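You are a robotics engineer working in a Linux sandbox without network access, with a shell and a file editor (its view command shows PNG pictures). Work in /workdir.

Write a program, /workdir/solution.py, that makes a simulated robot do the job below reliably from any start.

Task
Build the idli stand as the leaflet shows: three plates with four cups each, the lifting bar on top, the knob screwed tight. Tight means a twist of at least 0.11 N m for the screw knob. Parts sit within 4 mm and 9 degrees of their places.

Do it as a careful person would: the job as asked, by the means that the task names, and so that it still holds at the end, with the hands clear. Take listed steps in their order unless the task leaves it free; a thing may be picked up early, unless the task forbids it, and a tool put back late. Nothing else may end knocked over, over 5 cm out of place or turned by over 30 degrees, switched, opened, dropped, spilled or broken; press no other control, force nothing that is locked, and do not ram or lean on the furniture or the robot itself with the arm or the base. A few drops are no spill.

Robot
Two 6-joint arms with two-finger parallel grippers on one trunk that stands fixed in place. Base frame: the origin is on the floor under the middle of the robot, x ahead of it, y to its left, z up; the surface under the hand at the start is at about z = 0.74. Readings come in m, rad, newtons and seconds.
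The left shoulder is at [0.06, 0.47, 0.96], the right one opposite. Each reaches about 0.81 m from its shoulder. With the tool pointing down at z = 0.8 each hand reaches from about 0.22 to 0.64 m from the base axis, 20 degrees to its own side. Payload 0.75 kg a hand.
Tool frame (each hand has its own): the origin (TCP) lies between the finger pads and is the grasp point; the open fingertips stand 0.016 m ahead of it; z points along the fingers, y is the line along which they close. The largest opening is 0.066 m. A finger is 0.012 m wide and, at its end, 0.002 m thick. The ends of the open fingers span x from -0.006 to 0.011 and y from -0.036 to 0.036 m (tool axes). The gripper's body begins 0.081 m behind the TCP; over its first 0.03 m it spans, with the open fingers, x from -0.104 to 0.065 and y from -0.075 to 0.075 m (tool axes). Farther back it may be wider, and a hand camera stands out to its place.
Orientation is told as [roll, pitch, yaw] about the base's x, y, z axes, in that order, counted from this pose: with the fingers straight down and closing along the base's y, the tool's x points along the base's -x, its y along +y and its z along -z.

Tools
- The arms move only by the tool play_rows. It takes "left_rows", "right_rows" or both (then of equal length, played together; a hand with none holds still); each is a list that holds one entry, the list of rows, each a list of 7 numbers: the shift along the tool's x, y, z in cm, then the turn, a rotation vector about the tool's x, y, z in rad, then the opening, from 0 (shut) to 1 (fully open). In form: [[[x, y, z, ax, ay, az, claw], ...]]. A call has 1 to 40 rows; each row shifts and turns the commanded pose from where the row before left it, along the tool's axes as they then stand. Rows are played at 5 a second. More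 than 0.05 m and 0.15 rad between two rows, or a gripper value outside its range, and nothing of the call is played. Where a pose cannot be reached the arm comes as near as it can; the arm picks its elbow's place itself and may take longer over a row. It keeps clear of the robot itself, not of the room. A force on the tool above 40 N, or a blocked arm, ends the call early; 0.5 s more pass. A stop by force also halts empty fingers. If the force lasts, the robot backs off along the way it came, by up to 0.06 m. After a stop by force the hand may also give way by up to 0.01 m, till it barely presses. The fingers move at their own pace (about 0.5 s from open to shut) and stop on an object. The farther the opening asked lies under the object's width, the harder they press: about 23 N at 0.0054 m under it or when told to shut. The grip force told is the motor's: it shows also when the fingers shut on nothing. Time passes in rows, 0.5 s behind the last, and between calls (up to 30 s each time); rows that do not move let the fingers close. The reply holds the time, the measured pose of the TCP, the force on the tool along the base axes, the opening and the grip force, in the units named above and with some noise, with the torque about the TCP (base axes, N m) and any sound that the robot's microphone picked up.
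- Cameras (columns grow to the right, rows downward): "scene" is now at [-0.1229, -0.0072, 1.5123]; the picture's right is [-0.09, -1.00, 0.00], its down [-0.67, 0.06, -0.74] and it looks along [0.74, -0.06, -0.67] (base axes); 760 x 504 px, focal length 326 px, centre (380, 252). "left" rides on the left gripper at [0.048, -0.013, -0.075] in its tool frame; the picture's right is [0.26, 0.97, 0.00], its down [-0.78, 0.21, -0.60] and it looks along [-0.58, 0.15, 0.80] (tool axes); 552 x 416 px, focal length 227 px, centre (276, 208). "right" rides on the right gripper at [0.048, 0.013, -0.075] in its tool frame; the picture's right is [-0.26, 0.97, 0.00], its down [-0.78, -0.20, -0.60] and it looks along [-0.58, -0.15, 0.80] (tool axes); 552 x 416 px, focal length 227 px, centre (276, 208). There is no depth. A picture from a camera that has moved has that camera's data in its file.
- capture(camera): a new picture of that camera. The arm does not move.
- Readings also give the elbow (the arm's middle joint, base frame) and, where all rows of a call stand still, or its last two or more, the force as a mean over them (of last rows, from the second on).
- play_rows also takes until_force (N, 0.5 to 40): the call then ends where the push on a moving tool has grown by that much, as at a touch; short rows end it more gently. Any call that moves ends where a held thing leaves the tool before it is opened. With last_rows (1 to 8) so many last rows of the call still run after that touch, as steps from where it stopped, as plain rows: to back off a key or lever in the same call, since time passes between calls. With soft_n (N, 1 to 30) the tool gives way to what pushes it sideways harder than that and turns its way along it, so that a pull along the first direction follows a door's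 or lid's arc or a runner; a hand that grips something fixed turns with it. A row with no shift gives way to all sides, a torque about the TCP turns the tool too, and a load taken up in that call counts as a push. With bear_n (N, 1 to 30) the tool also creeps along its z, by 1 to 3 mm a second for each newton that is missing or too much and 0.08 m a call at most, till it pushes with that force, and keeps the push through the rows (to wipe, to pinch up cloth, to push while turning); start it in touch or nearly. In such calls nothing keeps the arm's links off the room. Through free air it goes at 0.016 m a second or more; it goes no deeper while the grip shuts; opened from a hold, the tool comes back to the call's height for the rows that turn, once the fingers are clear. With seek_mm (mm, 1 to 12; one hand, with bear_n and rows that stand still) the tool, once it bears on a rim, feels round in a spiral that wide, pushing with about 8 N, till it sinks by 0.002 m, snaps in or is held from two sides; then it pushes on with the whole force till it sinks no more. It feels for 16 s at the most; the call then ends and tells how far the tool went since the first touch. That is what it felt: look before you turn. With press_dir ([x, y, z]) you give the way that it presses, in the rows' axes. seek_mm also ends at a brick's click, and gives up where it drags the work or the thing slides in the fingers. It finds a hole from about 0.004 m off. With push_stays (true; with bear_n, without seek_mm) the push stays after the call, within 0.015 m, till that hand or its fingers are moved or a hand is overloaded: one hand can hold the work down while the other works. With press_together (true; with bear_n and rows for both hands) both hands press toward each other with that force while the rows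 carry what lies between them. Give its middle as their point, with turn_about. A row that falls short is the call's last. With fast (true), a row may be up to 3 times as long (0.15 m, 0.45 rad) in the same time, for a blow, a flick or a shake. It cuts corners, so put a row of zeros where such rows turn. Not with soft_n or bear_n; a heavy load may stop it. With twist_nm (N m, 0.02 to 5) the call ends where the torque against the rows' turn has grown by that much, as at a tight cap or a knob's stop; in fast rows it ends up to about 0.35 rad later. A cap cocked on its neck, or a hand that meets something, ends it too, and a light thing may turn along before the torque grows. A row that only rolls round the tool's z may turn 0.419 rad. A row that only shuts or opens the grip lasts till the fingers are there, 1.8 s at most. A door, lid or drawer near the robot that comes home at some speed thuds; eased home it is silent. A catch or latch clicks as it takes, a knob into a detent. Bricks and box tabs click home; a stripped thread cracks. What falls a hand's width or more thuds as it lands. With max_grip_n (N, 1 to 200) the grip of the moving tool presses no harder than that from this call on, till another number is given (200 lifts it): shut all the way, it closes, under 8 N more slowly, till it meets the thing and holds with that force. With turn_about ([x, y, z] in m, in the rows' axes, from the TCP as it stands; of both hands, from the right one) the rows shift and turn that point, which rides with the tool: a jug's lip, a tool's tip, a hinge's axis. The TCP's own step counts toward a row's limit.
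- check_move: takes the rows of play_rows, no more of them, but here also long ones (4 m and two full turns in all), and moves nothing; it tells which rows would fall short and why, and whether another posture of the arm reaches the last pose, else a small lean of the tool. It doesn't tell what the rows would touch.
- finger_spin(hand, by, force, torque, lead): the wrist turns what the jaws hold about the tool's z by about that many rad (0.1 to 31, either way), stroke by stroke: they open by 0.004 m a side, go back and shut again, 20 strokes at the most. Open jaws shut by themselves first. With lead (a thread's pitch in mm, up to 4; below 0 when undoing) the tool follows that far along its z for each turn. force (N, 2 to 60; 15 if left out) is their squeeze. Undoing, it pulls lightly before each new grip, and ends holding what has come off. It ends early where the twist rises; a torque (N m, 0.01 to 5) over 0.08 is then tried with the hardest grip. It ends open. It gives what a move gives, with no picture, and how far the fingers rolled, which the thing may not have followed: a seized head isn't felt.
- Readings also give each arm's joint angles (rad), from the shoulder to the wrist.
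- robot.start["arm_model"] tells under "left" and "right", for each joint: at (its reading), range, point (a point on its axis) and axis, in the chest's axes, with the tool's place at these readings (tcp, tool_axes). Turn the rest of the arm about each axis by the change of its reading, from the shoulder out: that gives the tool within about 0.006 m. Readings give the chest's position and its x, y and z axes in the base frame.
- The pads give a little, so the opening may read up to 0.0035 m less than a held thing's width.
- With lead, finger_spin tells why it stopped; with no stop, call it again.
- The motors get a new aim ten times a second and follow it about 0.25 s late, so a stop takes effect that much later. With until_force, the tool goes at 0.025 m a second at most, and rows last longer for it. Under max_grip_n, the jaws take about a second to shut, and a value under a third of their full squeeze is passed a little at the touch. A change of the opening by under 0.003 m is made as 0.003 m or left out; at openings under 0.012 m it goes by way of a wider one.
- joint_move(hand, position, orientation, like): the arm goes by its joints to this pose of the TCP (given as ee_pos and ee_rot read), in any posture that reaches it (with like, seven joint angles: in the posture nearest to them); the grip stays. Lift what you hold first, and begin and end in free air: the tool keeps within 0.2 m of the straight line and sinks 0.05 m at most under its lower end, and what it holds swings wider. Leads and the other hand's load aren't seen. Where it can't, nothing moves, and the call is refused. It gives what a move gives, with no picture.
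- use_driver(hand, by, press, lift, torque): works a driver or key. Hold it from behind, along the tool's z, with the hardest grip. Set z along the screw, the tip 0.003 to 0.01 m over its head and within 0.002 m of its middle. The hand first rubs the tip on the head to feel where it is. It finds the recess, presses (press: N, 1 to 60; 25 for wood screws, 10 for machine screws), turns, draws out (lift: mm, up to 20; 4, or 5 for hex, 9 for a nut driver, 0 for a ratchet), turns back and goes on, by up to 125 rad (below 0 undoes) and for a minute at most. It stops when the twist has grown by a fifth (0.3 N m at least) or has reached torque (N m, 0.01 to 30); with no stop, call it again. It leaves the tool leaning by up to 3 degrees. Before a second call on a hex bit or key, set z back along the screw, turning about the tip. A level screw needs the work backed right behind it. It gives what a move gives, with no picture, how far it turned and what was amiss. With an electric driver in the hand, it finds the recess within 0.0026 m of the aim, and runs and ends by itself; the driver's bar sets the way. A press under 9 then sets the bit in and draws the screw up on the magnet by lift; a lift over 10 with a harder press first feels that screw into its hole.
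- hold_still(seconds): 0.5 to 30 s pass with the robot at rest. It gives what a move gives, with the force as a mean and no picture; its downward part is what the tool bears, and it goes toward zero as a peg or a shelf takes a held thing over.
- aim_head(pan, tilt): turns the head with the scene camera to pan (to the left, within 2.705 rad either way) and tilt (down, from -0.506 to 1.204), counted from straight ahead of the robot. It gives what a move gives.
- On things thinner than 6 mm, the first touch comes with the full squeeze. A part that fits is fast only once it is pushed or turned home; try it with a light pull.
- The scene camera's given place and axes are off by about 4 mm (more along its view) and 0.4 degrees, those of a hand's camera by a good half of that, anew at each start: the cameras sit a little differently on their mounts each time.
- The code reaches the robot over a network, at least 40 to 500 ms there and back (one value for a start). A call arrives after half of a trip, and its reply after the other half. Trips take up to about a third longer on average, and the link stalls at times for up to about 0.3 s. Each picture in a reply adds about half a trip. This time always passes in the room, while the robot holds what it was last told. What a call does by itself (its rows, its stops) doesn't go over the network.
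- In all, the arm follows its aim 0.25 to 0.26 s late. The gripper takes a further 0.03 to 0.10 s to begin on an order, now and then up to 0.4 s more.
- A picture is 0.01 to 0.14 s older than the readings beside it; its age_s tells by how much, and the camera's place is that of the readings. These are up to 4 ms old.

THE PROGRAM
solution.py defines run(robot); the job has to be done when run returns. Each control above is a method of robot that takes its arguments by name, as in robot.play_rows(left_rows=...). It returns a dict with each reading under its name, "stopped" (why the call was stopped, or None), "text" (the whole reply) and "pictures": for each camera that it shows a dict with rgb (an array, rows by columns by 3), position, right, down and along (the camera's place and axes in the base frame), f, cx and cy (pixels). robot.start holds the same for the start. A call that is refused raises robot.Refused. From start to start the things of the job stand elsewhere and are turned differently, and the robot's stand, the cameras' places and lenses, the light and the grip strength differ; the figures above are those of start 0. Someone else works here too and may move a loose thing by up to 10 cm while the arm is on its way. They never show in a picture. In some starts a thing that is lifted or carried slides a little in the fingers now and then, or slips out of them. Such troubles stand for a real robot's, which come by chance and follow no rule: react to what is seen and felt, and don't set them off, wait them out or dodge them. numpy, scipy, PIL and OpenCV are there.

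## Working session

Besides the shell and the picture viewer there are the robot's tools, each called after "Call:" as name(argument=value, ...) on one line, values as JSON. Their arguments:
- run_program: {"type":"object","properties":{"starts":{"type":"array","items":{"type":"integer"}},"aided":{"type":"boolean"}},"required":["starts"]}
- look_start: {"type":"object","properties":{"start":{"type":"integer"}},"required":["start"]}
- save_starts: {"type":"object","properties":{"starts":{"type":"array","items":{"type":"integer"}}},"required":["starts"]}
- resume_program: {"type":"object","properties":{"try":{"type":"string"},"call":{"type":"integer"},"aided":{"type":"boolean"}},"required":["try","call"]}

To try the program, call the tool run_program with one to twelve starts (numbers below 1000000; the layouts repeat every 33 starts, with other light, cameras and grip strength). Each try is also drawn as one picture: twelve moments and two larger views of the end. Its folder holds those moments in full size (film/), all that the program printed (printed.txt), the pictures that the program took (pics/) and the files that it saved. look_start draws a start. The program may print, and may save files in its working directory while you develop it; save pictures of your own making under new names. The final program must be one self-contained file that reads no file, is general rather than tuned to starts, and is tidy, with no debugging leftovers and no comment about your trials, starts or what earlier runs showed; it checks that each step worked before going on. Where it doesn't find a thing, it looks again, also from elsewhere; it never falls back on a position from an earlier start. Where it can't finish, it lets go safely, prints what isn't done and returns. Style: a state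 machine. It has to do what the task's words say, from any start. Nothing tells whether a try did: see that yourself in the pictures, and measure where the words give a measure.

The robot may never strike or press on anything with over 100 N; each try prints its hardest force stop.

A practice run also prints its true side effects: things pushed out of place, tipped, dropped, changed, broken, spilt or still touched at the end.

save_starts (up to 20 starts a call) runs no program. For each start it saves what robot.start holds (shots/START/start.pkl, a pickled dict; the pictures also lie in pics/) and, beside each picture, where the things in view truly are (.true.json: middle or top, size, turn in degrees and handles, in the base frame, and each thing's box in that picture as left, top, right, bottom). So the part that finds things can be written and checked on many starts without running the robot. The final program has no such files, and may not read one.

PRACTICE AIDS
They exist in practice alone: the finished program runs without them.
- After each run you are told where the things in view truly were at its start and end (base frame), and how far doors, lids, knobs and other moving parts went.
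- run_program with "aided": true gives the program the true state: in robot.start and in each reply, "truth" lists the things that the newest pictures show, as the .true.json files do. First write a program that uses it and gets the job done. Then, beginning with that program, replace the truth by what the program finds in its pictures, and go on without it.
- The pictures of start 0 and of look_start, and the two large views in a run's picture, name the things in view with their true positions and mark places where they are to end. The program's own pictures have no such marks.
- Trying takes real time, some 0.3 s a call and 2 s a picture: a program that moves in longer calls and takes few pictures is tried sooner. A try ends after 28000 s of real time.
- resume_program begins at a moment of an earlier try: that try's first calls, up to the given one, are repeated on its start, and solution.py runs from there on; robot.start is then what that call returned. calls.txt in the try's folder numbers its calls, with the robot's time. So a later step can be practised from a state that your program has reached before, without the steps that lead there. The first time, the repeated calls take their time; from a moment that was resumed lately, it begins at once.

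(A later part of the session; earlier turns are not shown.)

```bash
cd /workdir && cat src/g_*.py src/h_*.py
```

```text
# ---------------------------------------------------------------- choosing grips and places

class Grip:
    """How a kind of part is held.

    Its axis, at a height, comes to a point between the pads (tool axes, all in mm).  The tool's headings and
    leans count from the part's own axes; odd leans serve only to turn the part over.
    """

    def __init__(self, height, pad, width, wide, narrow, force, headings, leans, odd_leans=()):
        self.width, self.wide, self.narrow, self.force = width * MM, wide * MM, narrow * MM, force
        self.point, self.pad = height * MM * UP, np.array(pad) * MM
        self.holds = [(self.hold(heading, lean), 0.12 * rank) for heading in headings for rank, lean in enumerate(leans)]
        self.odd_holds = [(self.hold(0, lean), 1.) for lean in odd_leans]

    def hold(self, heading, lean):
        """The tool's pose in the part's axes."""
        R = tool_axes(heading * DEG, lean * DEG)
        return Pose(self.point - R @ self.pad, R)


OVER = [sign * lean for lean in range(65, 180, 15) for sign in (1, -1)]
GRIPS = {STAND: Grip(65, (3, 0, 2), 10, 56, 56, 30, (0,), (57, 62)),
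         PLATE: Grip(38, (3, 0, 7), 22, 56, 46, 30, range(0, 90, 10), (55, 50)),
         CUP: Grip(26.5, (3, 0, 12.5), 49, 66, 59, 18, (0,), (40, 32, 48, 24, 55, 15, -30, -20, -40, 5, -8, -48), OVER),
         BAR: Grip(8.5, (3, 0, 12.5), 23.4, 50, 40, 20, (0, -8, 8), (35, 25, 45, 15, 52)),
         KNOB: Grip(17, (0, 0, 10), 32, 58, 48, 18, (0,), (30, 20, 40, 10, 50, 0, -15, -30, -45), OVER)}
TIP, SHOULDER = 202 * MM, 183 * MM
NO_WAY = -np.inf


def twins(shape, pose):
    """The poses in which a part looks the same as in this one."""
    return [Pose(pose.p, pose.R @ rz(angle)) for angle in np.arange(0, 6.2, shape.period or 15 * DEG)]


def backed(tool):
    """The pose from which the fingers come to a grip, and to which they leave it."""
    return tool + (0.018 * UP - 0.05 * tool.axis)


def strain(q):
    """How awkward a posture is: near the straight arm, near the straight wrist, or much twisted."""
    return 2.5 * max(0.8 - q[2], 0) + 3 * max(0.55 - q[4], 0) + 0.12 * (q[3] ** 2 + 0.5 * q[5] ** 2)


def merit(arm, tool, gap, rise, solids):
    """How well the open fingers get to and from this pose, and how well they rise from it."""
    raised = [tool + height * UP for height in np.linspace(0.007, rise, 2 + int(rise / 0.05))]
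    postures = []
    for pose in (tool, *raised, tool + (backed(tool).p - tool.p) / 2, backed(tool)):
        postures.append(arm.posture(pose, 0.04))
        if postures[-1] is None or np.abs(postures[-1] - postures[0]).max() > 1.3:
            return NO_WAY
    rooms = []
    for q in postures:
        rooms.append(arm.room_at(q, solids, gap))
        if rooms[-1] < 1 * MM:
            return NO_WAY
    return min(*rooms[1:], 9 * MM) / (4 * MM) - max(map(strain, postures))


class Seat:
    """A place on the stand, or in the plate of another seat, and the part that sits there."""

    def __init__(self, room, shape, step, place, under=None):
        self.room, self.shape, self.step, self.under, self.part = room, shape, step, under, None
        self.local = Pose(MM * np.array(place))
        self.rise = 0.045 if under else TIP + 0.012 - self.local.p[2]

    def carrier(self):
        return self.under.part if self.under else self.room.stand

    def pose(self):
        return self.carrier().pose() @ self.local

    def goals(self):
        """The poses, in the carrier's axes, in which a part sits right."""
        return twins(STAND if self.shape is BAR else self.shape, self.local)

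    def miss(self, part):
        """How far (m) and by what angle a part is from sitting here."""
        misses = [self.carrier().pose() @ goal - part.pose() for goal in self.goals()]
        angle = min(np.linalg.norm(miss[3:] if self.shape.period else miss[3:5]) for miss in misses)
        return np.linalg.norm(misses[0][:3]), angle


def leaflet(room):
    """The seats in the leaflet's order."""
    seats = []
    for tier in range(3):
        plate = Seat(room, PLATE, 2 + 2 * tier, (0, 0, 25 + 50 * tier))
        seats += [plate] + [Seat(room, CUP, 3 + 2 * tier, hole - 15 * UP, plate) for hole in HOLES]
    return seats + [Seat(room, BAR, 8, (0, 0, 175)), Seat(room, KNOB, 9, (0, 0, 196))]


class Plan:
    """Which arm takes which part with which hold, and where to: onto a seat or else to one of the goals."""

    def __init__(self, arm, part, hold, tool, goals, seat, worth):
        self.arm, self.part, self.hold, self.tool = arm, part, hold, tool
        self.goals, self.seat, self.worth = goals, seat, worth


def lift_of(shape):
    return 0.07 if shape is PLATE else 0.055


def rated(arm, part, tools, gap, rise):
    """Worth, posture and number of those of the tool's poses that will do."""
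    solids = arm.room.solids(part)
    worths = [merit(arm, tool, gap, rise, solids) for tool in tools]
    return [(worth, arm.posture(tools[k]), k) for k, worth in enumerate(worths) if worth > NO_WAY]


def swing(a, b):
    """The cost of going from one posture to another with a part in the hand."""
    return 0.25 * np.abs(a - b)[3:].sum()


def best_plan(arm, part, holds, goals, rise, seat=None):
    """The best plan that brings a part to one of the goals, or None."""
    best, grip = None, GRIPS[part.shape]
    for hold, cost in sorted(holds, key=lambda item: item[1]):
        if best and best.worth > 3.6 - cost:
            break
        tools = [twin @ hold for twin in twins(part.shape, part.pose())]
        picks = rated(arm, part, tools, grip.wide, lift_of(part.shape))
        places = rated(arm, part, [goal @ hold for goal in goals], grip.narrow, rise) if picks else []
        for (first, a, k), (second, b, _) in product(picks, places):
            worth = first + second - cost - swing(a, b)
            if not best or worth > best.worth:
                best = Plan(arm, part, hold, tools[k], goals, seat, worth)
    return best


def slide_plan(arm, stand, spot):
    """The best plan that draws the stand straight to a spot, its post's flats between the pads, or None."""
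    best, grip, solids = None, GRIPS[STAND], arm.room.solids(stand)
    for (hold, cost), askew in product(grip.holds, (0, 12, -12, 22, -22)):
        tools = [twin @ Pose(R=rz(askew * DEG)) @ hold for twin in twins(STAND, stand.pose())]
        ends = [twin @ Pose(R=rz(turned * DEG)) @ hold for twin in twins(STAND, spot) for turned in (0, 7, -7)]
        for (first, a, k), (second, b, end) in product(rated(arm, stand, tools, grip.wide, 0.008),
                                                       rated(arm, stand, ends, grip.narrow, 0.008)):
            worth = first + second - cost - swing(a, b) - abs(askew) / 12 - 0.4 * (end % 3 > 0)
            legs = (not best or worth > best.worth) and arm.trace([ends[end]], a)
            if legs and min(arm.room_at(q, solids, grip.width) for q in legs[0]) > 0.006:
                best = Plan(arm, stand, hold, tools[k], [ends[end]], None, worth)
    return best


def work_spots(room, shoulder):
    """Poses for the stand between the mats, best first, from which the arm at shoulder reaches all over it."""
    start, solids, rated = room.stand.pose().p, room.solids(room.stand), []
    front = room.front
    for x in np.arange(front + 0.02, 0.5, 0.01):
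        for y in np.arange(-0.2, 0.1, 0.005):
            spot = np.array([x, y, TABLE])
            reach = np.linalg.norm((spot - shoulder)[:2])
            way = np.linspace(start, spot, 8)[1:] + 0.01 * UP
            room_left = min(clearance(way, solids).min() - 0.075, *(-room.inside_mat(p) - 0.07 for p in way))
            if reach < 0.562 and x > 0.3 and room_left > 0.004:
                worth = min(room_left, 0.03) + 0.4 * min(x - front, 0.06) + 0.3 * min(x, 0.35) - 1.2 * max(reach - 0.535, 0)
                rated.append((worth, Pose(spot, rz(bearing(spot - shoulder)))))
    return [pose for _, pose in sorted(rated, key=lambda item: -item[0])]


def free_spots(room, part, shoulder, reach):
    """Flat places clear of all other things, nearest to a distance from a shoulder first."""
    solids, radius = room.solids(part), part.shape.radius
    spots = [room.surface(np.array([x, y])) for x in np.arange(room.front + radius, 0.62, 0.03) for y in np.arange(-0.42, 0.42, 0.03)]
    spots = [spot for spot in spots if abs(room.inside_mat(spot)) > radius + 0.005
             and clearance(spot[None] + 0.02 * UP, solids)[0] > radius + 0.03]
    return sorted(spots, key=lambda spot: abs(np.linalg.norm((spot - shoulder)[:2]) - reach) + 0.2 * np.linalg.norm(spot - part.pose().p))

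# ---------------------------------------------------------------- the job

TABLE_AREA = {STAND: ((0.25, -0.2), (0.7, 0.15)), PLATE: ((0.22, -0.05), (0.78, 0.58)), BAR: ((0.22, -0.05), (0.72, 0.55)),
              KNOB: ((0.22, -0.05), (0.72, 0.55)), CUP: ((0.2, -0.58), (0.82, 0.06))}
OVERVIEWS = {'left': ((-0.03, 0, 0, 5), (0.1, -0.08, -35, 20), (0.1, 0.12, 40, 20), (-0.06, 0.05, 60, 5), (-0.14, -0.08, 20, 0)),
             'right': ((0, 0, 0, 10), (-0.11, -0.1, -40, 0), (-0.1, 0.08, 30, 5), (0.17, 0.1, -10, 25), (0.14, -0.12, 35, 20))}


class Job:
    """The state machine.  Each state is a method that returns the next state, or None at the end."""

    def __init__(self, robot):
        self.robot, self.room = robot, Room()
        self.left, self.right = Arm(robot, 'left', self.room), Arm(robot, 'right', self.room)
        self.seats, self.stand = leaflet(self.room), self.room.stand
        self.arm, self.plan, self.head, self.lookouts = self.left, None, None, None
        self.troubles, self.slides, self.tight = 0, 0, False

    def run(self):
        state = self.begin
        while state:
            try:
                state = state()
            except (Trouble, self.robot.Refused) as trouble:
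                print(f'{state.__name__}: {trouble}')
                self.troubles += 1
                state = None if state == self.finish else self.recover if self.troubles < 12 else self.finish

    # ------------------------------------------------------------ looking

    def use(self, arm):
        """Makes room for this arm by parking the other."""
        if arm is not self.arm:
            self.arm.park()
        self.arm = arm
        return arm

    def scene(self, tilt=0.85):
        self.arm.park()
        self.robot.aim_head(pan=0., tilt=tilt)
        picture = self.robot.capture(camera='scene')['pictures']['scene']
        self.head = self.head or Camera(self.room.estimate, Pose(), np.eye(6))
        self.head.reset(picture_pose(picture), spread(5, 5, 7, 0.45, 0.45, 0.45))
        return View(picture, self.head)

    def look(self):
        """Takes a picture with the working arm and checks all parts in it; tells which were seen."""
        view, seen, gone = self.arm.picture(), set(), []
        distances = {part: np.linalg.norm(part.middle() - view.pose.p) for part in self.room.parts if part.known}
        for part in sorted(distances, key=lambda part: distances[part] / part.shape.radius):
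            found = self.room.check(view, part) if distances[part] < 0.42 else None
            if found:
                if not part.proven and not part.carrier:
                    self.room.ground(part)
                seen.add(part)
                part.proven = True
            elif found is False and not part.carrier and distances[part] < 0.36 and self.room.in_full_view(view, part):
                gone.append(part)
        for part in gone:
            part.known = False
        for part in gone:
            self.room.discover(view, part.shape, part.pose().p - 0.13, part.pose().p + 0.13, part.shape.tilts)
        self.view = view
        return seen

    def look_at(self, arm, point, distance, ways=((0, 10), (35, 20), (-35, 20), (30, 35), (-30, 35), (30, 50), (-30, 50))):
        """Looks at a point from the first free one of the ways (turn and lean, degrees); None if none is free."""
        for swing, lean in ways:
            R = tool_axes(bearing(point - arm.chain.shoulder) + swing * DEG, lean * DEG)
            pose = arm.viewpoint(point, R, distance)
            q = arm.posture(pose, 0.04)
            if q is not None and arm.room_at(q, self.room.solids(), arm.gap) > 0.025:
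                self.use(arm).travel(pose)
                return self.look()
        return None

    def nearer_arm(self, point):
        return self.left if point[1] > self.stand.pose().p[1] else self.right

    def discover_around(self, point, half=0.18):
        for shape, (low, high) in TABLE_AREA.items():
            self.room.discover(self.view, shape, point[:2] - half, point[:2] + half, shape.tilts)

    def overviews(self):
        for arm, mat in zip((self.left, self.right), self.room.mats):
            for dx, dy, swing, lean in OVERVIEWS[arm.side]:
                yield arm, np.r_[mat.mean(0) + [dx, dy], MAT], ((swing, lean), (swing / 2, lean + 12), (0, 0))

    # ------------------------------------------------------------ states: finding things

    def begin(self):
        """Takes both hands out of the scene camera's way."""
        self.robot.play_rows(left_rows=[[[1, 0, -3, 0, 0, 0, 1]] * 3])
        for arm in (self.left, self.right):
            arm.jump(arm.chain.solve(arm.home))
        return self.survey

    def survey(self):
        """Finds the mats and the parts, and calibrates both arms on them."""
        scene = self.scene()
        if not self.room.find_mats(scene):
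            raise Trouble('the mats are not to be seen')
        for shape, (low, high) in TABLE_AREA.items():
            self.room.discover(scene, shape, low, high, (0,))
        for arm, point, ways in self.overviews():
            if self.look_at(arm, point, 0.27, ways) is not None:
                self.discover_around(point)
        scene.pose = self.head.pose()
        self.room.find_mats(scene)
        return self.choose

    def search(self):
        """Has a closer look at a doubtful part, or looks from one more place for the missing ones."""
        for part in self.room.parts:
            if part.known and not part.proven:
                self.look_at(self.nearer_arm(part.middle()), part.middle(), 0.3 if part is self.stand else 0.2)
                part.known = part.proven
                return self.choose
        next(self.lookouts, None)
        return self.choose

    def tour(self):
        """Looks for the missing parts, one picture at a time: where they were, from above, then all over."""
        for part in self.room.parts:
            if not part.known and part.pose().p.any():
                point = self.room.surface(part.pose().p)
                if self.look_at(self.nearer_arm(point), point, 0.27) is not None:
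                    self.discover_around(point)
                yield
        scene = self.scene()
        for part in self.room.parts:
            if part.known:
                self.room.check(scene, part)
        for shape in TABLE_AREA:
            self.room.discover(scene, shape, (0.2, -0.58), (0.82, 0.58), shape.tilts)
        yield
        side = -1 if any(not part.known for part in self.room.parts if part.shape is CUP) else 1
        for y, dx in product((0.25, 0.42, 0.08, -0.08, -0.25, -0.42), (0.03, 0.18, 0.33)):
            point = np.array([self.room.front + dx, side * y, MAT])
            if self.look_at(self.nearer_arm(point), point, 0.27) is not None:
                self.discover_around(point)
            yield
        raise Trouble('not found: ' + ', '.join(part.shape.name for part in self.room.parts if not part.known))

    # ------------------------------------------------------------ states: planning

    def choose(self):
        """Decides on the next step."""
        if not all(part.known and part.proven for part in self.room.parts):
            self.lookouts = self.lookouts or self.tour()
            return self.search
        self.lookouts = None
        empty = [seat for seat in self.seats if not seat.part]
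        if not empty:
            return self.inspect if self.tight else self.tighten
        if len(empty) == len(self.seats) and self.slides < 4 and not self.stand_is_handy():
            self.plan = self.plan_slide()
        else:
            due = [seat for seat in empty if seat.step == empty[0].step]
            self.plan = self.plan_part(max(due, key=lambda seat: np.linalg.norm(seat.pose().p - self.right.chain.shoulder)))
        return self.fetch

    def stand_is_handy(self):
        pose = self.stand.pose()
        away = (pose.p - self.right.chain.shoulder)[:2]
        return 0.46 < np.linalg.norm(away) < 0.566 and abs(wrap(pose.yaw - bearing(away), np.pi / 2)) < 14 * DEG

    def plan_slide(self):
        for spot in work_spots(self.room, self.right.chain.shoulder)[:30:3]:
            plans = [plan for plan in (slide_plan(arm, self.stand, spot) for arm in (self.right, self.left)) if plan]
            if plans:
                return max(plans, key=lambda plan: plan.worth)
        raise Trouble('the stand cannot be brought within reach')

    def plan_part(self, seat):
        """Plans to bring a part to the seat, or else to a place from which that can be done."""
        arm, grip = self.right if seat.shape is CUP else self.left, GRIPS[seat.shape]
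        parts = sorted(self.room.loose(seat.shape), key=lambda part: np.linalg.norm(part.pose().p - self.stand.pose().p))
        goals = [seat.carrier().pose() @ goal for goal in seat.goals()]
        plans = []
        for part in parts:
            plans += filter(None, [best_plan(arm, part, grip.holds, goals, seat.rise, seat)])
            if plans and max(plan.worth for plan in plans) > 2.5:
                break
        if plans:
            return max(plans, key=lambda plan: plan.worth)
        for tilt in seat.shape.tilts[:2]:
            for part in parts:
                for helper in (arm, self.left if arm is self.right else self.right):
                    for spot in free_spots(self.room, part, arm.chain.shoulder, 0.42)[:12:4]:
                        goals = [seat.shape.resting(spot, rz(k * np.pi / 6) @ ry(way * DEG)) for k in range(12) for way in {tilt, -tilt}]
                        plan = best_plan(helper, part, grip.holds + grip.odd_holds, goals, lift_of(seat.shape))
                        if plan:
                            return plan
        raise Trouble(f'no way to bring a {seat.shape.name} to its place')

    # ------------------------------------------------------------ states: handling

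    def fetch(self):
        """Goes to the part, looks at it again and closes the fingers on it."""
        plan, grip = self.plan, GRIPS[self.plan.part.shape]
        arm, part = self.use(plan.arm), plan.part
        arm.opening, before, within = grip.wide, part.pose(), part.pose().inverse() @ plan.tool
        arm.travel(backed(plan.tool))
        if part not in self.look() or np.linalg.norm(part.pose().p - before.p) > 0.008:
            part.proven = False
            return self.choose
        tool = part.pose() @ within
        arm.move([tool + (backed(tool).p - tool.p) * 0.4, tool], 0.008)
        arm.settle(tool, 2 * MM)
        arm.grip(0, max_grip_n=grip.force)
        if abs(arm.gap - grip.width) > 0.005:
            part.proven = False
            raise Trouble(f'the fingers have closed to {arm.gap / MM:.0f} mm on the {part.shape.name}')
        if part is self.stand:
            return self.slide
        pose = tool @ plan.hold.inverse()
        arm.take(part, pose + -arm.pose().inner(pose.outer(grip.point))[1] * arm.pose().R[:, 1])
        arm.move([arm.pose() + lift_of(part.shape) * UP])
        return self.carry

    def slide(self):
        """Draws the stand over the table to its work spot."""
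        arm, plan = self.arm, self.plan
        self.slides += 1
        tool = plan.goals[0] + 0.003 * UP
        arm.move([tool], 0.008, free=False)
        arm.move([tool + (tool.p - arm.pose().p) * [0.7, 0.7, 0]], 0.004, pressing=True)
        pose = arm.pose() @ plan.hold.inverse()
        self.stand.reset(Pose([*pose.p[:2], TABLE], rz(pose.yaw)), spread(4, 4, 0.1, 0.03, 0.03, 4))
        arm.grip(GRIPS[STAND].narrow)
        arm.move([backed(arm.pose())])
        self.stand.proven = self.stand in self.look()
        for arm in (self.right, self.left):
            for swing in (35, -35):
                self.look_at(arm, self.stand.middle() + 0.02 * UP, 0.18, ((swing, 45), (swing, 35)))
        return self.choose

    def look_at_held(self):
        """Measures how the part lies in the fingers, and all else in the picture."""
        part = self.arm.held
        part.loosen(spread(1.5, 1.5, 2, 3, 3, 2))
        seen = self.look()
        if abs(self.arm.gap - GRIPS[part.shape].width) > 0.006 or part not in seen:
            raise Trouble(f'the {part.shape.name} is not held as it was')
        return seen

    def carry(self):
        """Brings the held part over its goal."""
        arm, plan, seat = self.arm, self.plan, self.plan.seat
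        self.look_at_held()
        goals = [seat.carrier().pose() @ goal for goal in seat.goals()] if seat else plan.goals
        rise = seat.rise if seat else lift_of(plan.part.shape)
        options = rated(arm, plan.part, [arm.tool_for(goal) for goal in goals], GRIPS[plan.part.shape].narrow, rise)
        for _, _, k in sorted(options, key=lambda item: swing(arm.wrist.q, item[1]) - item[0])[:3]:
            if arm.route(arm.tool_for(goals[k] + rise * UP)):
                break
        else:
            raise Trouble(f'the {plan.part.shape.name} cannot be placed as it is held')
        plan.goal = seat.goals()[k] if seat else goals[k]
        arm.travel(self.goal(rise))
        self.look_at_held()
        return self.set_down if not seat else self.thread if seat.shape in (PLATE, BAR) else self.lower

    def goal(self, height=0.):
        """The tool's pose that holds the part at a height over its goal."""
        seat = self.plan.seat
        return self.arm.tool_for((seat.carrier().pose() if seat else Pose()) @ self.plan.goal + height * UP)

    def height(self):
        """How high the held part is over its goal."""
        return self.arm.pose().p[2] - self.goal().p[2]

    def thread(self):
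        """Feels a square bore over the post's tip and then over its shoulder."""
        arm, level = self.arm, self.plan.seat.local.p[2]
        tip, shoulder = TIP - level, SHOULDER - level
        for shift in [np.zeros(3)] + [0.003 * toward(k * 2.4) * (1 + k / 8) for k in range(8)]:
            arm.move([self.goal(tip + 0.005) + shift], 0.004)
            arm.settle(self.goal(tip + 0.004) + shift, 0.9 * MM)
            arm.move([self.goal(tip - 0.012) + shift], 0.004, free=False)
            if self.height() < tip - 0.005:
                break
            arm.move([self.goal(tip + 0.01)], 0.006, free=False)
            self.look_at_held()
        else:
            raise Trouble('the bore does not find the post')
        goal = self.plan.goal
        for twist in (0, 4, -4, 8, -8, 13, -13):
            self.plan.goal = Pose(goal.p, goal.R @ rz(twist * DEG))
            arm.move([self.goal(shoulder - 0.012)], 0.004, pressing=True)
            if self.height() < shoulder - 0.004:
                return self.lower
        raise Trouble('the bore does not pass the shoulder of the post')

    def lower(self):
        """Lowers the part onto its seat and lets go of it."""
        arm, seat = self.arm, self.plan.seat
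        if seat.shape in (CUP, KNOB):
            arm.move([self.goal(0.023 if seat.shape is CUP else 0.01)], 0.008)
            arm.settle(self.goal(0.022 if seat.shape is CUP else 0.009), 2 * MM if seat.shape is CUP else 0.8 * MM)
        arm.move([self.goal(-0.001)], 0.007, free=False)
        for depth in (0.005, 0.012):
            if self.height() > 0.002:
                arm.move([self.goal(-depth)], 0.004, pressing=True)
        if self.height() > 0.008:
            raise Trouble(f'the {seat.shape.name} sticks {self.height() / MM:.0f} mm over its seat')
        self.let_go(seat.carrier())
        return self.verify

    def set_down(self):
        """Puts the part on the table, to take it anew."""
        self.arm.move([self.goal(0.001)], 0.007, free=False)
        self.let_go(None)
        self.plan.part.proven = False
        self.look()
        return self.choose

    def let_go(self, carrier):
        arm = self.arm
        arm.grip(GRIPS[arm.held.shape].narrow)
        arm.drop(carrier)
        if carrier:
            self.stand.loosen(spread(0.5, 0.5, 0, 0, 0, 0.5) if self.plan.part.shape is CUP else spread(2, 2, 0, 0, 0, 2))
        arm.move([backed(arm.pose())], 0.008)

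    def verify(self):
        """Checks that the part sits right; one that does not is loose again."""
        seat, part = self.plan.seat, self.plan.part
        seen = part in self.look() or part in (self.look_at(self.arm, part.middle(), 0.17) or ())
        distance, angle = seat.miss(part)
        if seen and (distance < 0.003 and angle < 7 * DEG or seat.shape is KNOB):
            seat.part = part
            return self.choose
        part.reset(part.pose(), LOOSE)
        part.proven = False
        raise Trouble(f'the {part.shape.name} does not sit right')

    def tighten(self):
        return self.finish

    def inspect(self):
        return self.finish

    # ------------------------------------------------------------ states: endings

    def recover(self):
        return self.finish

    def finish(self):
        self.arm.park()
        return None


def run(robot):
    Job(robot).run()
```

```bash
cd /workdir && cat dev/harness.py dev/stub.py dev/show.py dev/lib.py dev/ed.py tmp/nis.py tmp/cupfit.py tmp/close3.py tmp/slidechk.py; ls runs
```

```text
"""dev harness: logs, tape (without rgb), job snapshots. solution.py stub: from harness import make; run=make(core_module, resume_state)"""
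import pickle,time,sys,os,io,glob,traceback,importlib.util,numpy as np,cv2
np.set_printoptions(precision=3,suppress=True,linewidth=200)
def module(path):
    sp=importlib.util.spec_from_file_location('core',path);m=importlib.util.module_from_spec(sp);sys.modules['core']=m;sp.loader.exec_module(m);return m
def strip(r):
    if isinstance(r,str): return r
    r=dict(r);r['pictures']={c:{k:v for k,v in p.items() if k!='rgb'} for c,p in r.get('pictures',{}).items()};return r
class Rec:
    def __init__(s,robot,n=0): s._r=robot;s.Refused=robot.Refused;s.start=robot.start;s.n=n;s.clock=0;s.truth=robot.start.get('truth');s.f=open('tape.pkl','wb');pickle.dump((n,'start',{},strip(robot.start)),s.f);s.last=robot.start
    def __getattr__(s,name):
        def call(**k):
            s.n+=1
            try: r=getattr(s._r,name)(**k)
            except s.Refused as e: pickle.dump((s.n,name,k,str(e)),s.f);s.f.flush();raise
            pickle.dump((s.n,name,k,strip(r)),s.f);s.f.flush();s.truth=r.get('truth') or s.truth;s.clock=r.get('clock',s.clock)
            if name!='capture': s.last=r
            return r
        return call
def stream(path):
    with open(path,'rb') as f:
        while True:
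            try: yield pickle.load(f)
            except EOFError: return
def rundir(run): return glob.glob(f'/workdir/runs/{run}*')[0] if not run.startswith('/') else run
def tape(run):
    """{n:(name,args,reply)}; reply pictures get 'file'"""
    d=rundir(run);T={};files=sorted((f for f in glob.glob(d+'/pics/*.png')),key=lambda f:int(os.path.basename(f).split('_')[0]))
    T={n:(name,k,r) for n,name,k,r in stream(d+'/tape.pkl')};caps=[n for n in T if T[n][0]=='capture'];first=min(T)
    for c,p in T[first][2]['pictures'].items(): p['file']=d+f'/pics/000_{c}.png'
    files=[f for f in files if not os.path.basename(f).startswith('000_')]
    for n,f in zip(caps[::-1],files[::-1]): T[n][2]['pictures'][T[n][1]['camera']]['file']=f
    return T
def loaded(r):
    r=dict(r);r['pictures']={c:dict(p,rgb=cv2.imread(p['file'])[:,:,::-1].copy()) for c,p in r['pictures'].items() if 'file' in p and os.path.exists(p['file'])};return r
class End(BaseException): pass
class Play:
    class Refused(Exception): pass
    def __init__(s,run,n=None,stop=10**9): s.T=tape(run);s.n=min(s.T) if n is None else n;s.start=loaded(s.T[min(s.T)][2]);s.truth=s.start.get('truth');s.clock=0;s.stop=stop;s.last=s.start
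    def __getattr__(s,name):
        def call(**k):
            s.n+=1
            if s.n not in s.T or s.T[s.n][0]!=name or s.n>s.stop: raise End(f'{s.n} wanted {name}')
            r=s.T[s.n][2]
            if isinstance(r,str): raise s.Refused(r)
            s.truth=r.get('truth') or s.truth;s.clock=r.get('clock',s.clock)
            if name!='capture': s.last=r
            return loaded(r)
        return call
def dump(C,job,path):
    class P(pickle.Pickler):
        def persistent_id(s,o):
            if isinstance(o,C.Shape): return o.name
            if o is job.robot: return 'robot'
            if isinstance(o,C.View) or type(o).__name__=='generator': return 'none'
    with open(path,'wb') as f: P(f).dump(job)
def restore(C,robot,path):
    class U(pickle.Unpickler):
        def persistent_load(s,i): return robot if i=='robot' else None if i=='none' else getattr(C,i.upper())
    return U(open(path,'rb')).load()
STATES='begin survey search choose fetch slide carry thread lower set_down verify tighten inspect recover finish seat_knob find_stand'.split()
def instrument(C,robot,out,save=True):
    def log(*a): print(f'{robot.n:4d} {robot.clock:6.0f}',*a,file=out,flush=True)
    C.log=log;looks=open('looks.pkl','wb') if save else None
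    def pid(job,p): return p.shape.name[0].upper()+str(job.room.parts.index(p))
    def wrap(name):
        old=getattr(C.Job,name)
        def f(s):
            if save and name in('choose','tighten','carry'): dump(C,s,f'state_{robot.n}.pkl')
            t=time.process_time()
            try: r=old(s)
            except Exception as e: log(name,'RAISED',repr(e));raise
            a=s.arm;extra=''
            if name=='choose' and getattr(r,'__name__','')=='fetch':
                p=s.plan;extra=f'{pid(s,p.part)} at {p.part.pose().p} tilt {p.part.pose().tilt/C.DEG:.0f} {p.arm.side} lean {np.degrees(np.arccos(-p.hold.R[2,2])):.0f} worth {p.worth:.1f} seat {s.seats.index(p.seat) if p.seat else None}'
            if name=='verify': d,an=s.plan.seat.miss(s.plan.part);extra=f'miss {d*1e3:.1f}mm {an/C.DEG:.1f}deg'
            if name in('fetch','carry','thread','slide'): extra=f'gap {a.gap*1e3:.1f} F {a.force}'
            if name=='slide': extra+=f' stand {s.stand.pose().p} {s.stand.pose().yaw/C.DEG:.1f}'
            log(name,'->',getattr(r,'__name__',None),f'cpu {time.process_time()-t:.1f}',extra);return r
        f.__name__=name;setattr(C.Job,name,f)
    for n in STATES:
        if hasattr(C.Job,n): wrap(n)
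    oldloc=C.View.locate;Q={}
    def locate(v,shape,pose,*a,**k): r=oldloc(v,shape,pose,*a,**k);Q['fit']=(r,pose);return r
    C.View.locate=locate;oldcheck=C.Room.check
    def check(room,view,part,*a,**k):
        Q.pop('fit',None);r=oldcheck(room,view,part,*a,**k)
        if 'fit' in Q: f,p0=Q['fit'];Q.setdefault('all',[]).append((part,r,f.quality,f.share,np.linalg.norm(f.pose.p-p0.p)))
        return r
    C.Room.check=check;oldlook=C.Job.look
    def look(s,*a,**k):
        Q['all']=[];r=oldlook(s,*a,**k)
        log('   look',s.arm.side[0],' '.join(f"{pid(s,p) if ok else pid(s,p).lower()+'?'}:{q*100:.0f}"+(f'/{d*1e3:.1f}' if d>.0012 else '') for p,ok,q,sh,d in Q['all']))
        if save: pickle.dump(dict(n=robot.n,side=s.arm.side,cam=(s.view.pose.p,s.view.pose.R),tool=(s.arm.pose().p,s.arm.pose().R),gap=s.arm.gap,parts=[(p.shape.name,p.known,p in r,p.pose().p,p.pose().R) for p in s.room.parts],truth=robot.truth),looks);looks.flush()
        return r
    C.Job.look=look;oldplay=C.Arm.play
    def play(a,legs,step,free,*x,**k):
        r=oldplay(a,legs,step,free,*x,**k);m=a.pose()-a.wrist.pose(legs[-1][-1]);log('      move',a.side[0],step,'miss',np.round(m[:3]*1e3,1),np.round(m[3:]/C.DEG,1),'F',a.force);return r
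    C.Arm.play=play
def make(path,resume=None,state='choose',patch=None):
    def run(robot):
        C=module(path);n=int(resume.split('_')[-1][:-4]) if resume else 0
        r=Rec(robot,n);instrument(C,r,open('log.txt','w'))
        if patch: exec(open(patch).read(),dict(C=C,robot=r,np=np))
        job=restore(C,r,resume) if resume else C.Job(r)
        if resume: C.Job.begin=getattr(C.Job,state)
        job.run();dump(C,job,'state_end.pkl');print('seated',sum(bool(s.part) for s in job.seats),'tight',job.tight,'troubles',job.troubles)
    return run
def replay(run,n=None,state='choose',stop=10**9,path=None,out=sys.stdout,before=None):
    import lib
    if not path: lib.load()
    C=module(path or '/workdir/tmp/core.py');r=Play(run,n,stop);instrument(C,r,out,False)
    job=restore(C,r,rundir(run)+f'/state_{n}.pkl') if n else C.Job(r)
    if n: C.Job.begin=getattr(C.Job,state)
    if before: before(C,job)
    try: job.run()
    except End as e: print('end',e)
    return C,job
"""python dev/stub.py [state_file [state [patch]]] : freezes src into tmp/v/core_N.py and writes the dev stub"""
import sys,glob,os;sys.path[:0]=['/workdir/dev'];import lib
lib.load();os.makedirs('/workdir/tmp/v',exist_ok=True);p=f"/workdir/tmp/v/core_{len(glob.glob('/workdir/tmp/v/core_*.py'))}.py";open(p,'w').write(lib.source())
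a=[None if x=='-' else x for x in sys.argv[1:]]
if a and a[0]: a[0]=os.path.abspath(a[0])
open('/workdir/solution.py','w').write(f"import sys\nsys.path[:0]=['/workdir/dev']\nfrom harness import make\nrun=make({p!r},*{a!r})\n");print(p)
"""python dev/show.py RUN scale n1 n2 ... : overlays of looks -> tmp/a.png (green seen, red not seen)"""
import sys;sys.path[:0]=['/workdir/dev'];from lib import *;load();from core import *;import harness as H
run,sc=sys.argv[1],float(sys.argv[2]);T=H.tape(run);L={d['n']:d for d in H.stream(H.rundir(run)+'/looks.pkl')};ims=[]
class FC:
    def __init__(s,d): s.d=d
    def pose(s): return Pose(*s.d['cam'])
    def blinds(s): return [Pose(*s.d['tool']).outer(p) for p in fingers(s.d['gap'])]
for a in sys.argv[3:]:
    n=int(a.rstrip('r'));d=L[n];pic=H.loaded(T[n][2])['pictures'][d['side']];v=View(pic,FC(d));P=[(globals()[x[0].upper()],Pose(x[3],x[4]),x[2]) for x in d['parts'] if x[1]]
    S=[cylinders(p,s.solids) for s,p,_ in P]
    items=[] if a.endswith('r') else [(v.visible(s,p,np.concatenate([np.zeros((0,8))]+S[:i]+S[i+1:]))[1],(0,255,0) if ok else (0,0,255)) for i,(s,p,ok) in enumerate(P)]
    ims.append(overlay(v,items,sc,None,pic['rgb'],str(n)))
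tile(ims,'/workdir/tmp/a.png')
import glob,sys,types,pickle,numpy as np,cv2
np.set_printoptions(precision=3,suppress=True,linewidth=200)
def source(): return '\n'.join(open(f).read().rstrip('\n')+'\n' for f in sorted(glob.glob('/workdir/src/[a-z]_*.py'))).replace('\n\n\n\n','\n\n\n')
def load():
    open('/workdir/tmp/core.py','w').write(source());sys.path.insert(0,'/workdir/tmp');import core;return core
def overlay(view,items,sc=2,box=None,rgb=None,text=None):
    """items: list of pixel arrays"""
    im=np.clip(view.image[:,:,::-1] if rgb is None else rgb[:,:,::-1],0,255).astype(np.uint8);im=cv2.resize(im,None,fx=sc,fy=sc,interpolation=cv2.INTER_CUBIC)
    for uv,c in items:
        for p in uv:
            if abs(p).max()<3000: cv2.circle(im,tuple(int(round(x)) for x in (p+.5)*sc-.5),1 if sc>2 else 0,c,-1) if sc>2 else cv2.rectangle(im,tuple(int(round(x)) for x in (p+.5)*sc-1),tuple(int(round(x)) for x in (p+.5)*sc),c,-1)
    if isinstance(box,str):
        uv=np.concatenate([i[0] for i in items]);box=[*np.clip(uv.min(0)-10,0,None),*(uv.max(0)+10)]
    if box is not None: b=[int(x*sc) for x in box];im=im[b[1]:b[3],b[0]:b[2]]
    if view.image.shape[0]==416: im=im[::-1,::-1]
    im=np.ascontiguousarray(im)
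    if text: cv2.putText(im,text,(2,12),0,.42,(0,0,0),3);cv2.putText(im,text,(2,12),0,.42,(0,255,255),1)
    return im
def tile(ims,out,W=1700):
    rows=[[]];x=0
    for m in ims:
        if x+m.shape[1]>W and rows[-1]: rows.append([]);x=0
        rows[-1].append(m);x+=m.shape[1]
    W=max(sum(m.shape[1] for m in r) for r in rows);O=np.zeros((sum(max(m.shape[0] for m in r) for r in rows),W,3),np.uint8);y=0
    for r in rows:
        x=0
        for m in r: O[y:y+m.shape[0],x:x+m.shape[1]]=m;x+=m.shape[1]
        y+=max(m.shape[0] for m in r)
    cv2.imwrite(out,O)
def sub(f,a,b):
    f=[x for x in __import__('glob').glob('/workdir/src/'+f+'_*.py')][0];s=open(f).read();assert s.count(a)==1,(f,s.count(a),a);open(f,'w').write(s.replace(a,b))
def block(f,start,end,new):
    """replaces from the text start up to (not including) the text end (None: end of file)"""
    f=[x for x in __import__('glob').glob('/workdir/src/'+f+'_*.py')][0];s=open(f).read();assert s.count(start)==1,(f,s.count(start),start);i=s.index(start);j=s.index(end,i+1) if end else len(s);open(f,'w').write(s[:i]+new+s[j:])
import sys,io;sys.path[:0]=['/workdir/dev']
import harness as H,numpy as np
run=sys.argv[1];out=io.StringIO()
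def before(C,job):
    old=C.Estimate.correct;R=[]
    def correct(s,rows,values,limit):
        cross=s.covariance@rows.T;nis=values@np.linalg.solve(rows@cross+np.eye(len(values)),values);R.append((len(values),nis));return old(s,rows,values,limit)
    C.Estimate.correct=correct;oa=C.Room.accept;A=[]
    def accept(room,part,fit,view):
        R.clear();d=np.linalg.norm(part.pose().p-view.pose.p);oa(room,part,fit,view);A.append(f"{part.shape.name[0]}{room.parts.index(part)}@{d*100:.0f}:{R[0][1]:.0f}"+('!' if len(R)>1 else ''))
    C.Room.accept=accept;ol=C.Job.look
    def look(s):
        A.clear();r=ol(s);E=[]
        for t in s.robot.truth or []:
            c=np.array(t['centre']);P=[p for p in s.room.parts if p.known and p.shape.name in t['name'] and np.linalg.norm(p.middle()-c)<.03]
            if P: E.append(P[0].middle()-c)
        E=np.array(E)*1e3;m=np.median(E,0)
        print(s.robot.n,s.arm.side[0],' '.join(A),'| off',np.round(m,1),'res',np.round(np.sort(np.linalg.norm(E-m,axis=1))[[len(E)//2,-2,-1]],1));return r
    C.Job.look=look
C,job=H.replay(run,path=sys.argv[2] if len(sys.argv)>2 else None,out=out,before=before)
for a in(job.left,job.right): print(a.wrist.errors[:6]/C.DEG,a.wrist.errors[6:10],a.wrist.errors[10:13]*1e3,(a.camera.local-a.mount)*np.repeat([1e3,57.3],3))
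import sys;sys.path[:0]=['/workdir/dev'];from lib import *;load();from core import *;import harness as H
class FC:
    def __init__(s,d): s.d=d
    def pose(s): return Pose(*s.d['cam'])
    def blinds(s): return [Pose(*s.d['tool']).outer(p) for p in fingers(s.d['gap'])]
def get(run,n,i):
    T=H.tape(run);d={d['n']:d for d in H.stream(H.rundir(run)+'/looks.pkl')}[n];pic=H.loaded(T[n][2])['pictures'][d['side']];x=d['parts'][i];return View(pic,FC(d)),Pose(x[3],x[4]),pic['rgb']
if __name__=='__main__':
  ims=[]
  for run,n,i in(('013_start10',101,6),('013_start3',78,7),('013_start3',82,7),('013_start3',101,10),('013_start10',97,6),('013_start3',106,10)):
    v,p,rgb=get(run,n,i);u=v.visible(CUP,p,np.zeros((0,8)))[1];ims.append(overlay(v,[(u,(0,0,255))],3.6,'fit',rgb,str(n)))
  tile(ims,'/workdir/tmp/a.png')
from close2 import *
VS,L=views('010_start9')
def fitdims(build,x0,vs,pose0,steps,rounds=20):
    rng=np.random.default_rng(0);x=np.r_[0,0,0,x0];C=np.diag(np.r_[1,1,2,steps]**2.)
    def score(x):
        sh=build(*x[3:]);pose=Pose(pose0.p+[x[0]*MM,x[1]*MM,0],rz(x[2]*DEG)@pose0.R);s=0
        for i,so in vs:
            v=VS[i];P,u,n,w,_=v.visible(sh,pose,so);g=np.linalg.norm(sample(v.image,(u+.7*n)[None])-sample(v.image,(u-.7*n)[None]),axis=2)[0];s+=(np.sqrt(g)*w).sum()/w.sum()
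        return s
    for it in range(rounds):
        X=rng.multivariate_normal(x,C,120);sc=np.array([score(y) for y in X]);B=X[np.argsort(-sc)[:14]];C=.5*C+.5*(B-x).T@(B-x)/14;x=B.mean(0)
    print(np.round(x,1),score(x));return build(*x[3:]),Pose(pose0.p+[x[0]*MM,x[1]*MM,0],rz(x[2]*DEG)@pose0.R)
def knob(rt,zt,rh,z1,z0,rn): return Shape('knob',0,.02,[ring(rt,zt,28,.6),ring(rh,z0,28,.7),ring(rn,0,14,.5)],[(0,0,rh,z0,z1),(0,0,rt,z1-1,zt),(0,0,rn,0,z0+1)],cones=[(rh,z0,rh,z1,4,1),(rh,z1,rt,zt,2,1),(rn,0,rn,z0,3,1)])
def bar(rh,h,sq,end,hw,z0,z1): return Shape('bar',np.pi,.03,[ring(rh,h,16,.5),ring(rh,0,12,.5),square(sq,h,3)],[(0,0,rh,0,h)]+[(x,0,hw-1,z0+.5,z1-.5) for x in(-42,-30,-18,18,30,42)],boxes=[((s*(end+11)/2,0,(z0+z1)/2),((end-11)/2,hw,(z1-z0)/2),3,.1) for s in(1,-1)])
N=np.zeros((0,8));k=part('010_start9','knob')[0];b=part('010_start9','bar')[0];print(k.p,b.p,k.tilt/DEG,b.tilt/DEG)
K,kp=fitdims(knob,[13.5,26,16,22,9,8],[(i,N) for i in(29,32,36,41,46)],Pose([*k.p[:2],MAT]),[1,1,1,2,2,1.5]);ks=cylinders(kp,K.solids)
B,bp=fitdims(bar,[11,13,5.3,50,8.5,1,12],[(i,ks) for i in(52,54,58,62)],Pose([*b.p[:2],MAT],rz(b.yaw)),[.7,1,.3,2,1,1,1])
g=lambda i:255*(L[i]['pic']['rgb']/255.)**.5
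ims=[overlay(VS[i],[(VS[i].visible(K,kp,N)[1],(0,0,255))],4,'fit',g(i)) for i in(29,32,36,41,46)]+[overlay(VS[i],[(VS[i].visible(B,bp,N)[1],(0,0,255))],2.5,'fit',g(i)) for i in(52,54,58,62)]
tile(ims,'/workdir/tmp/a.png')

def stand(zb,zt,rc0,rc1,zc,hp,zp,rt,zk,ztop): return Shape('stand',np.pi/2,.9,[ring(69.7,zb,60),ring(rc1,zc,16,1),ring(rc0,zt,16,1),square(hp,zp,2),ring(rt,zk,8,.5),ring(rt-.5,ztop,8,.5)],[(0,0,70,0,zb),(0,0,rc1,zt,zc),(0,0,5.2,24,zp),(0,0,rt,179,ztop)],cones=[(rc0,zt,rc1,zc,6,1),(rt,zk,rt,ztop-1,5,1),(hp,zp,rt,zk,3,1)],boxes=[((0,0,(zp+zc)/2),(hp,hp,(zp-zc)/2),4,.6)])
s=part('010_start9','stand')[0];print(s.p,s.yaw/DEG)
ns=(69,73,75,80,84,90,96)
St,sp=fitdims(stand,[4.3,5.5,14,12,25,5,181,3,187,202],[(i,N) for i in ns],s,[1,1,1,1,1,.3,2,.3,1.5,1],25)
tile([overlay(VS[i],[(VS[i].visible(St,sp,N)[1],(0,0,255))],2.2,'fit',L[i]['pic']['rgb']) for i in ns],'/workdir/tmp/b.png')
import sys;sys.path[:0]=['/workdir/dev']
from lib import *
load()
from core import *
import json,time,harness as H
class Fake:
    Refused=Exception
def world(k):
    st=pickle.load(open(f'/workdir/shots/{k}/start.pkl','rb'));Fake.start=st;job=Job(Fake);room=job.room
    pic=st['pictures']['scene'];cam=Camera(room.estimate,picture_pose(pic),np.eye(6));room.find_mats(View(pic,cam))
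    th=json.load(open(glob.glob(f'/workdir/shots/{k}/pics/*scene.true.json')[0]))['things']
    for t in th:
        sh={'idli stand':STAND,'idli plate':PLATE,'idli cup':CUP}.get(t['name'])
        if sh is None: continue
        p=[p for p in room.parts if p.shape is sh and not p.known][0];p.known=True;p.reset(Pose(np.array(t['centre'])-[0,0,sh.height/2],rz(t['yaw']*DEG)),np.eye(6))
    return job
if __name__=='__main__':
  for k in range(0,32):
    job=world(k);t0=time.process_time()
    try: p=job.plan_slide();print(k,p.arm.side[0],'%.1f cpu %.1f'%(p.worth,time.process_time()-t0),end='; ')
    except Trouble as e: print(k,e)
  print()
  for run in('012_start10','012_start3'):
    T=H.tape(run);pic=H.loaded(T[5][2])['pictures']['scene'];room=Room();v=View(pic,Camera(room.estimate,picture_pose(pic),spread(5,5,7,.45,.45,.45)));room.find_mats(v)
    for sh,(lo,hi) in TABLE_AREA.items(): room.discover(v,sh,lo,hi,(0,))
    print([(p.shape.name,p.pose().p) for p in room.parts[4:6] if p.known])
003_start11
004_start11
005_start0
006_start0
006_start1
006_start10
006_start11
006_start2
006_start3
006_start4
006_start5
006_start6
006_start7
006_start8
006_start9
007_start19
007_start2
007_start7
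008_start12
008_start23
009_start4
010_start1
010_start9
011_start3
012_start10
012_start3
013_start10
013_start3
```

View /workdir/start0/pics/000_scene.png

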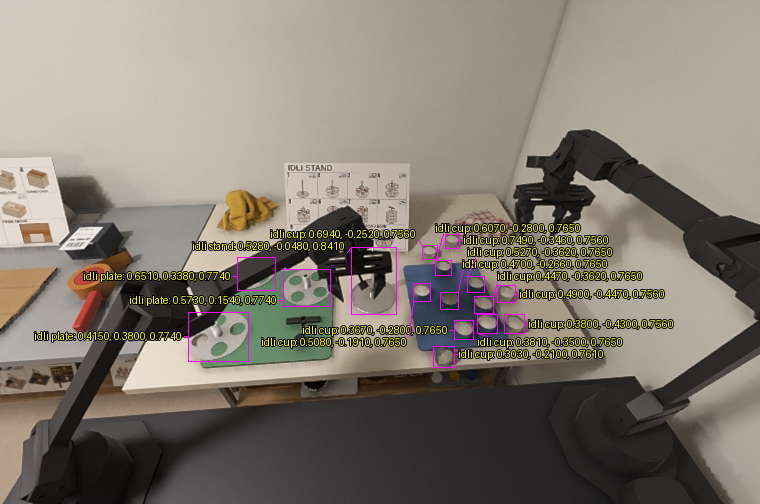

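```bash
cd /workdir && python tmp/cupfit.py; ls runs/013_start3; cut -c1-220 runs/013_start3/log.txt | tail -75
```

```text
calls.txt
film
film.png
log.txt
looks.pkl
pics
printed.txt
solution.py
state_26.pkl
state_46.pkl
state_51.pkl
state_71.pkl
state_77.pkl
state_87.pkl
state_89.pkl
state_91.pkl
state_93.pkl
state_98.pkl
state_end.pkl
tape.pkl
  48    134    look l P2:89/2.2 B4:79 S0:69 C13:53
  49    138       move l 0.008 miss [1.  0.7 0.5] [-0.1 -0.3  0.2] F [-5.   2.6  2.5]
  51    143       move l 0.012 miss [ 2.  -3.7  3.8] [-1.3  0.5  0.7] F [ 1.6 -0.1 -4.4]
  51    143 fetch -> carry cpu 0.2 gap 21.2 F [ 1.6 -0.1 -4.4]
  52    143    look l P2:71 S0:81
  53    151       move l 0.022 miss [-1.9 -2.1  5. ] [-0.8  1.2 -0. ] F [1.5 0.3 0.4]
  54    151    look l P2:79
  54    151 carry -> thread cpu 0.6 gap 21.2 F [1.5 0.3 0.4]
  55    154       move l 0.004 miss [-1.7 -2.1  3.9] [-0.9  1.2  0.3] F [-0.1  0.   0.9]
  56    156       move l 0.004 miss [-1.  -1.9  2.7] [-0.9  0.5  0.1] F [-0.7  0.7  0.3]
  57    158       move l 0.004 miss [-0.1 -0.8  1.6] [-0.4  0.1 -0.2] F [-6.7  5.2 -2.6]
  58    159       move l 0.004 miss [ 0.1 -0.6  1.2] [-0.1  0.2  0.1] F [ 5.1 -4.2 -2.5]
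  59    161       move l 0.004 miss [-0.2 -0.4  1.3] [-0.   0.2  0.1] F [ 6.9 -5.8 -1.8]
  60    163       move l 0.004 miss [-0.7  0.2 -0.7] [-0.1 -0.1 -0.3] F [ 1.6 -1.3 -0.1]
  61    166       move l 0.004 miss [-2.  -2.1 10.2] [-1.2  1.5  0.6] F [1.7 2.1 6.2]
  62    168       move l 0.004 miss [-3.3 -3.1 10.1] [-1.4  1.3  0.1] F [ 3.8 -3.7  0.8]
  63    171       move l 0.004 miss [-4.3 -2.4  8.4] [-0.9  0.  -0.4] F [-7.4  5.7  3.7]
  64    175       move l 0.004 miss [-2.2 -2.5  8.2] [-1.2  0.8  0.1] F [ 4.8 -2.7 -0.7]
  65    180       move l 0.004 miss [-0.5 -0.5  0.7] [ 0.3 -0.1  0.3] F [-7.5  5.3 -2.1]
  65    180 thread -> lower cpu 0.1 gap 21.2 F [-7.5  5.3 -2.1]
  66    185       move l 0.007 miss [-0.5 -1.1  3.5] [-0.6  1.   0.6] F [-8.   7.9  1.4]
  67    187       move l 0.004 miss [-0.5 -1.3  7.1] [-0.6  0.8  0.4] F [-4.1  5.2  9.4]
  68    189       move l 0.004 miss [-0.5 -1.6 13.9] [-0.5  0.4  0.1] F [-12.   13.7  12.5]
  70    194       move l 0.008 miss [ 3.2  4.1 -2.4] [ 1.1 -1.6 -0.5] F [-0.6  1.1 -1.5]
  70    194 lower -> verify cpu 0.1 
  71    194    look l S0:67/4.4 P2:79/10.2 C7:63/2.1 C9:59/4.5 C6:59/2.8 C11:63/1.3
  71    194 verify -> choose cpu 0.3 miss 2.1mm 3.9deg
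  71    194 choose -> fetch cpu 0.3 C7 at [ 0.312 -0.144  0.75 ] tilt 1 right lean 32 worth 3.3 seat 4
  72    202       move l 0.035 miss [ 2.6  6.5 -0.1] [ 1.6 -0.2 -0.1] F [ 3.8 -1.8  1.6]
  73    207       move r 0.035 miss [-0.3  0.6  1.7] [ 0.3 -0.3 -0. ] F [-2.7 -5.4  1.4]
  74    207    look r C7:90/1.3 C6:77 C9:73 C11:59/2.1 C8:71 C14:70/1.9
  75    212       move r 0.008 miss [ 0.6  0.4 -0.1] [-0.  -0.4 -0. ] F [-0.5  1.4  0.6]
  77    217       move r 0.012 miss [1.8 0.4 0.2] [0.1 0.  0.3] F [-0.1  0.  -3.7]
  77    217 fetch -> carry cpu 0.3 gap 47.2 F [-0.1  0.  -3.7]
  78    217    look r C7:83/5.0 C6:71/1.4 C10:75 c11?:43/3.3 C14:74 C16:67
  81    246       move r 0.022 miss [ 0.4  0.  -0.7] [-0.1 -0.3  0.2] F [ 2.2 10.  -3. ]
  82    246    look r P2:83/1.5 C7:79 B4:82 C9:69 c13?:40/1.7
  82    246 carry -> lower cpu 4.7 gap 47.2 F [ 2.2 10.  -3. ]
  83    249       move r 0.008 miss [-0.2  0.2  0.7] [-0.   0.2  0.5] F [0.9 0.8 0.2]
  84    251       move r 0.007 miss [ 0.2 -0.3 -0.4] [-0.3 -0.3  0.1] F [-1.4 -6.4  1.1]
  86    256       move r 0.008 miss [-0.   0.4  0.6] [-0.  -0.3 -0. ] F [ 0.3 -0.5 -3. ]
  86    256 lower -> verify cpu 0.0 
  87    256    look r S0:90/1.7 P2:82 B4:80/1.3 C7:80/1.3 C9:67 c13?:50/3.4
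  87    256 verify -> choose cpu 0.2 miss 0.4mm 1.2deg
  87    256 choose -> search cpu 0.0 
  88    265       move r 0.035 miss [1.3 0.4 0.5] [0.2 0.4 0.1] F [0.5 0.1 2.3]
  89    265    look r C14:94/1.6 c11?:33/11.9 C16:83/1.2 C8:79 C15:81 C10:73/2.3
  89    265 search -> choose cpu 1.5 
  89    265 choose -> search cpu 0.0 
  90    269       move r 0.035 miss [1.4 0.2 1.4] [ 0.1 -0.  -0. ] F [ 5.4  0.7 -1.4]
  91    269    look r C14:87 C16:85 C9:89 C8:75 C15:78 C10:76
  91    269 search -> choose cpu 2.0 
  91    269 choose -> search cpu 0.0 
  92    273       move r 0.035 miss [0.2 0.5 1.9] [-0.1 -0.1 -0. ] F [ 4.1  1.3 -1.6]
  93    273    look r C11:94/1.8 C14:83 C9:86/2.7 C8:78 C15:71 C17:72
  93    273 search -> choose cpu 0.2 
  93    273 choose -> fetch cpu 0.1 C10 at [ 0.495 -0.147  0.749] tilt 0 right lean 40 worth 3.9 seat 3
  94    280       move r 0.035 miss [0.9 1.7 0.4] [ 0.2  0.3 -0.5] F [-6.8 -2.1  0.7]
  95    280    look r C17:93/2.4 C10:85/1.2 C13:65
  96    284       move r 0.008 miss [1.  0.8 1.1] [ 0.2  0.  -0.2] F [-3.3 -1.7  2.3]
  98    289       move r 0.012 miss [-0.4  1.8 -0.1] [ 0.3  0.5 -0.5] F [-0.1 -0.7 -3.5]
  98    289 fetch -> carry cpu 0.2 gap 48.0 F [-0.1 -0.7 -3.5]
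  99    289    look r P2:93 C10:87/1.2 C13:79
 100    293       move r 0.022 miss [-0.5 -1.2 -1.5] [ 0.1  0.2 -0.3] F [-5.5 -5.1  0.8]
 101    293    look r P2:91/1.2 C10:75 K5:76/1.3
 101    293 carry -> lower cpu 0.4 gap 48.0 F [-5.5 -5.1  0.8]
 102    296       move r 0.008 miss [ 0.5 -0.3 -0.4] [ 0.3  0.3 -0.1] F [-5.4 -4.9  1.1]
 103    298       move r 0.007 miss [-0.2  2.1  2.4] [ 0.5  0.2 -0. ] F [-4.5 -5.7  2.2]
 105    303       move r 0.008 miss [1.4 0.  1. ] [-0.2 -0.1  0.4] F [ 1.2  1.1 -2.9]
 105    303 lower -> verify cpu 0.0 
 106    303    look r P2:88 C10:92/2.3 C7:79/2.0 K5:63
 106    303 verify RAISED Trouble('the cup does not sit right')
 106    303 recover -> finish cpu 0.0 
 107    309       move r 0.035 miss [1.1 0.  0.4] [-0.1 -0.7  0.5] F [3.6 0.8 1.3]
 107    309 finish -> None cpu 0.1 
```

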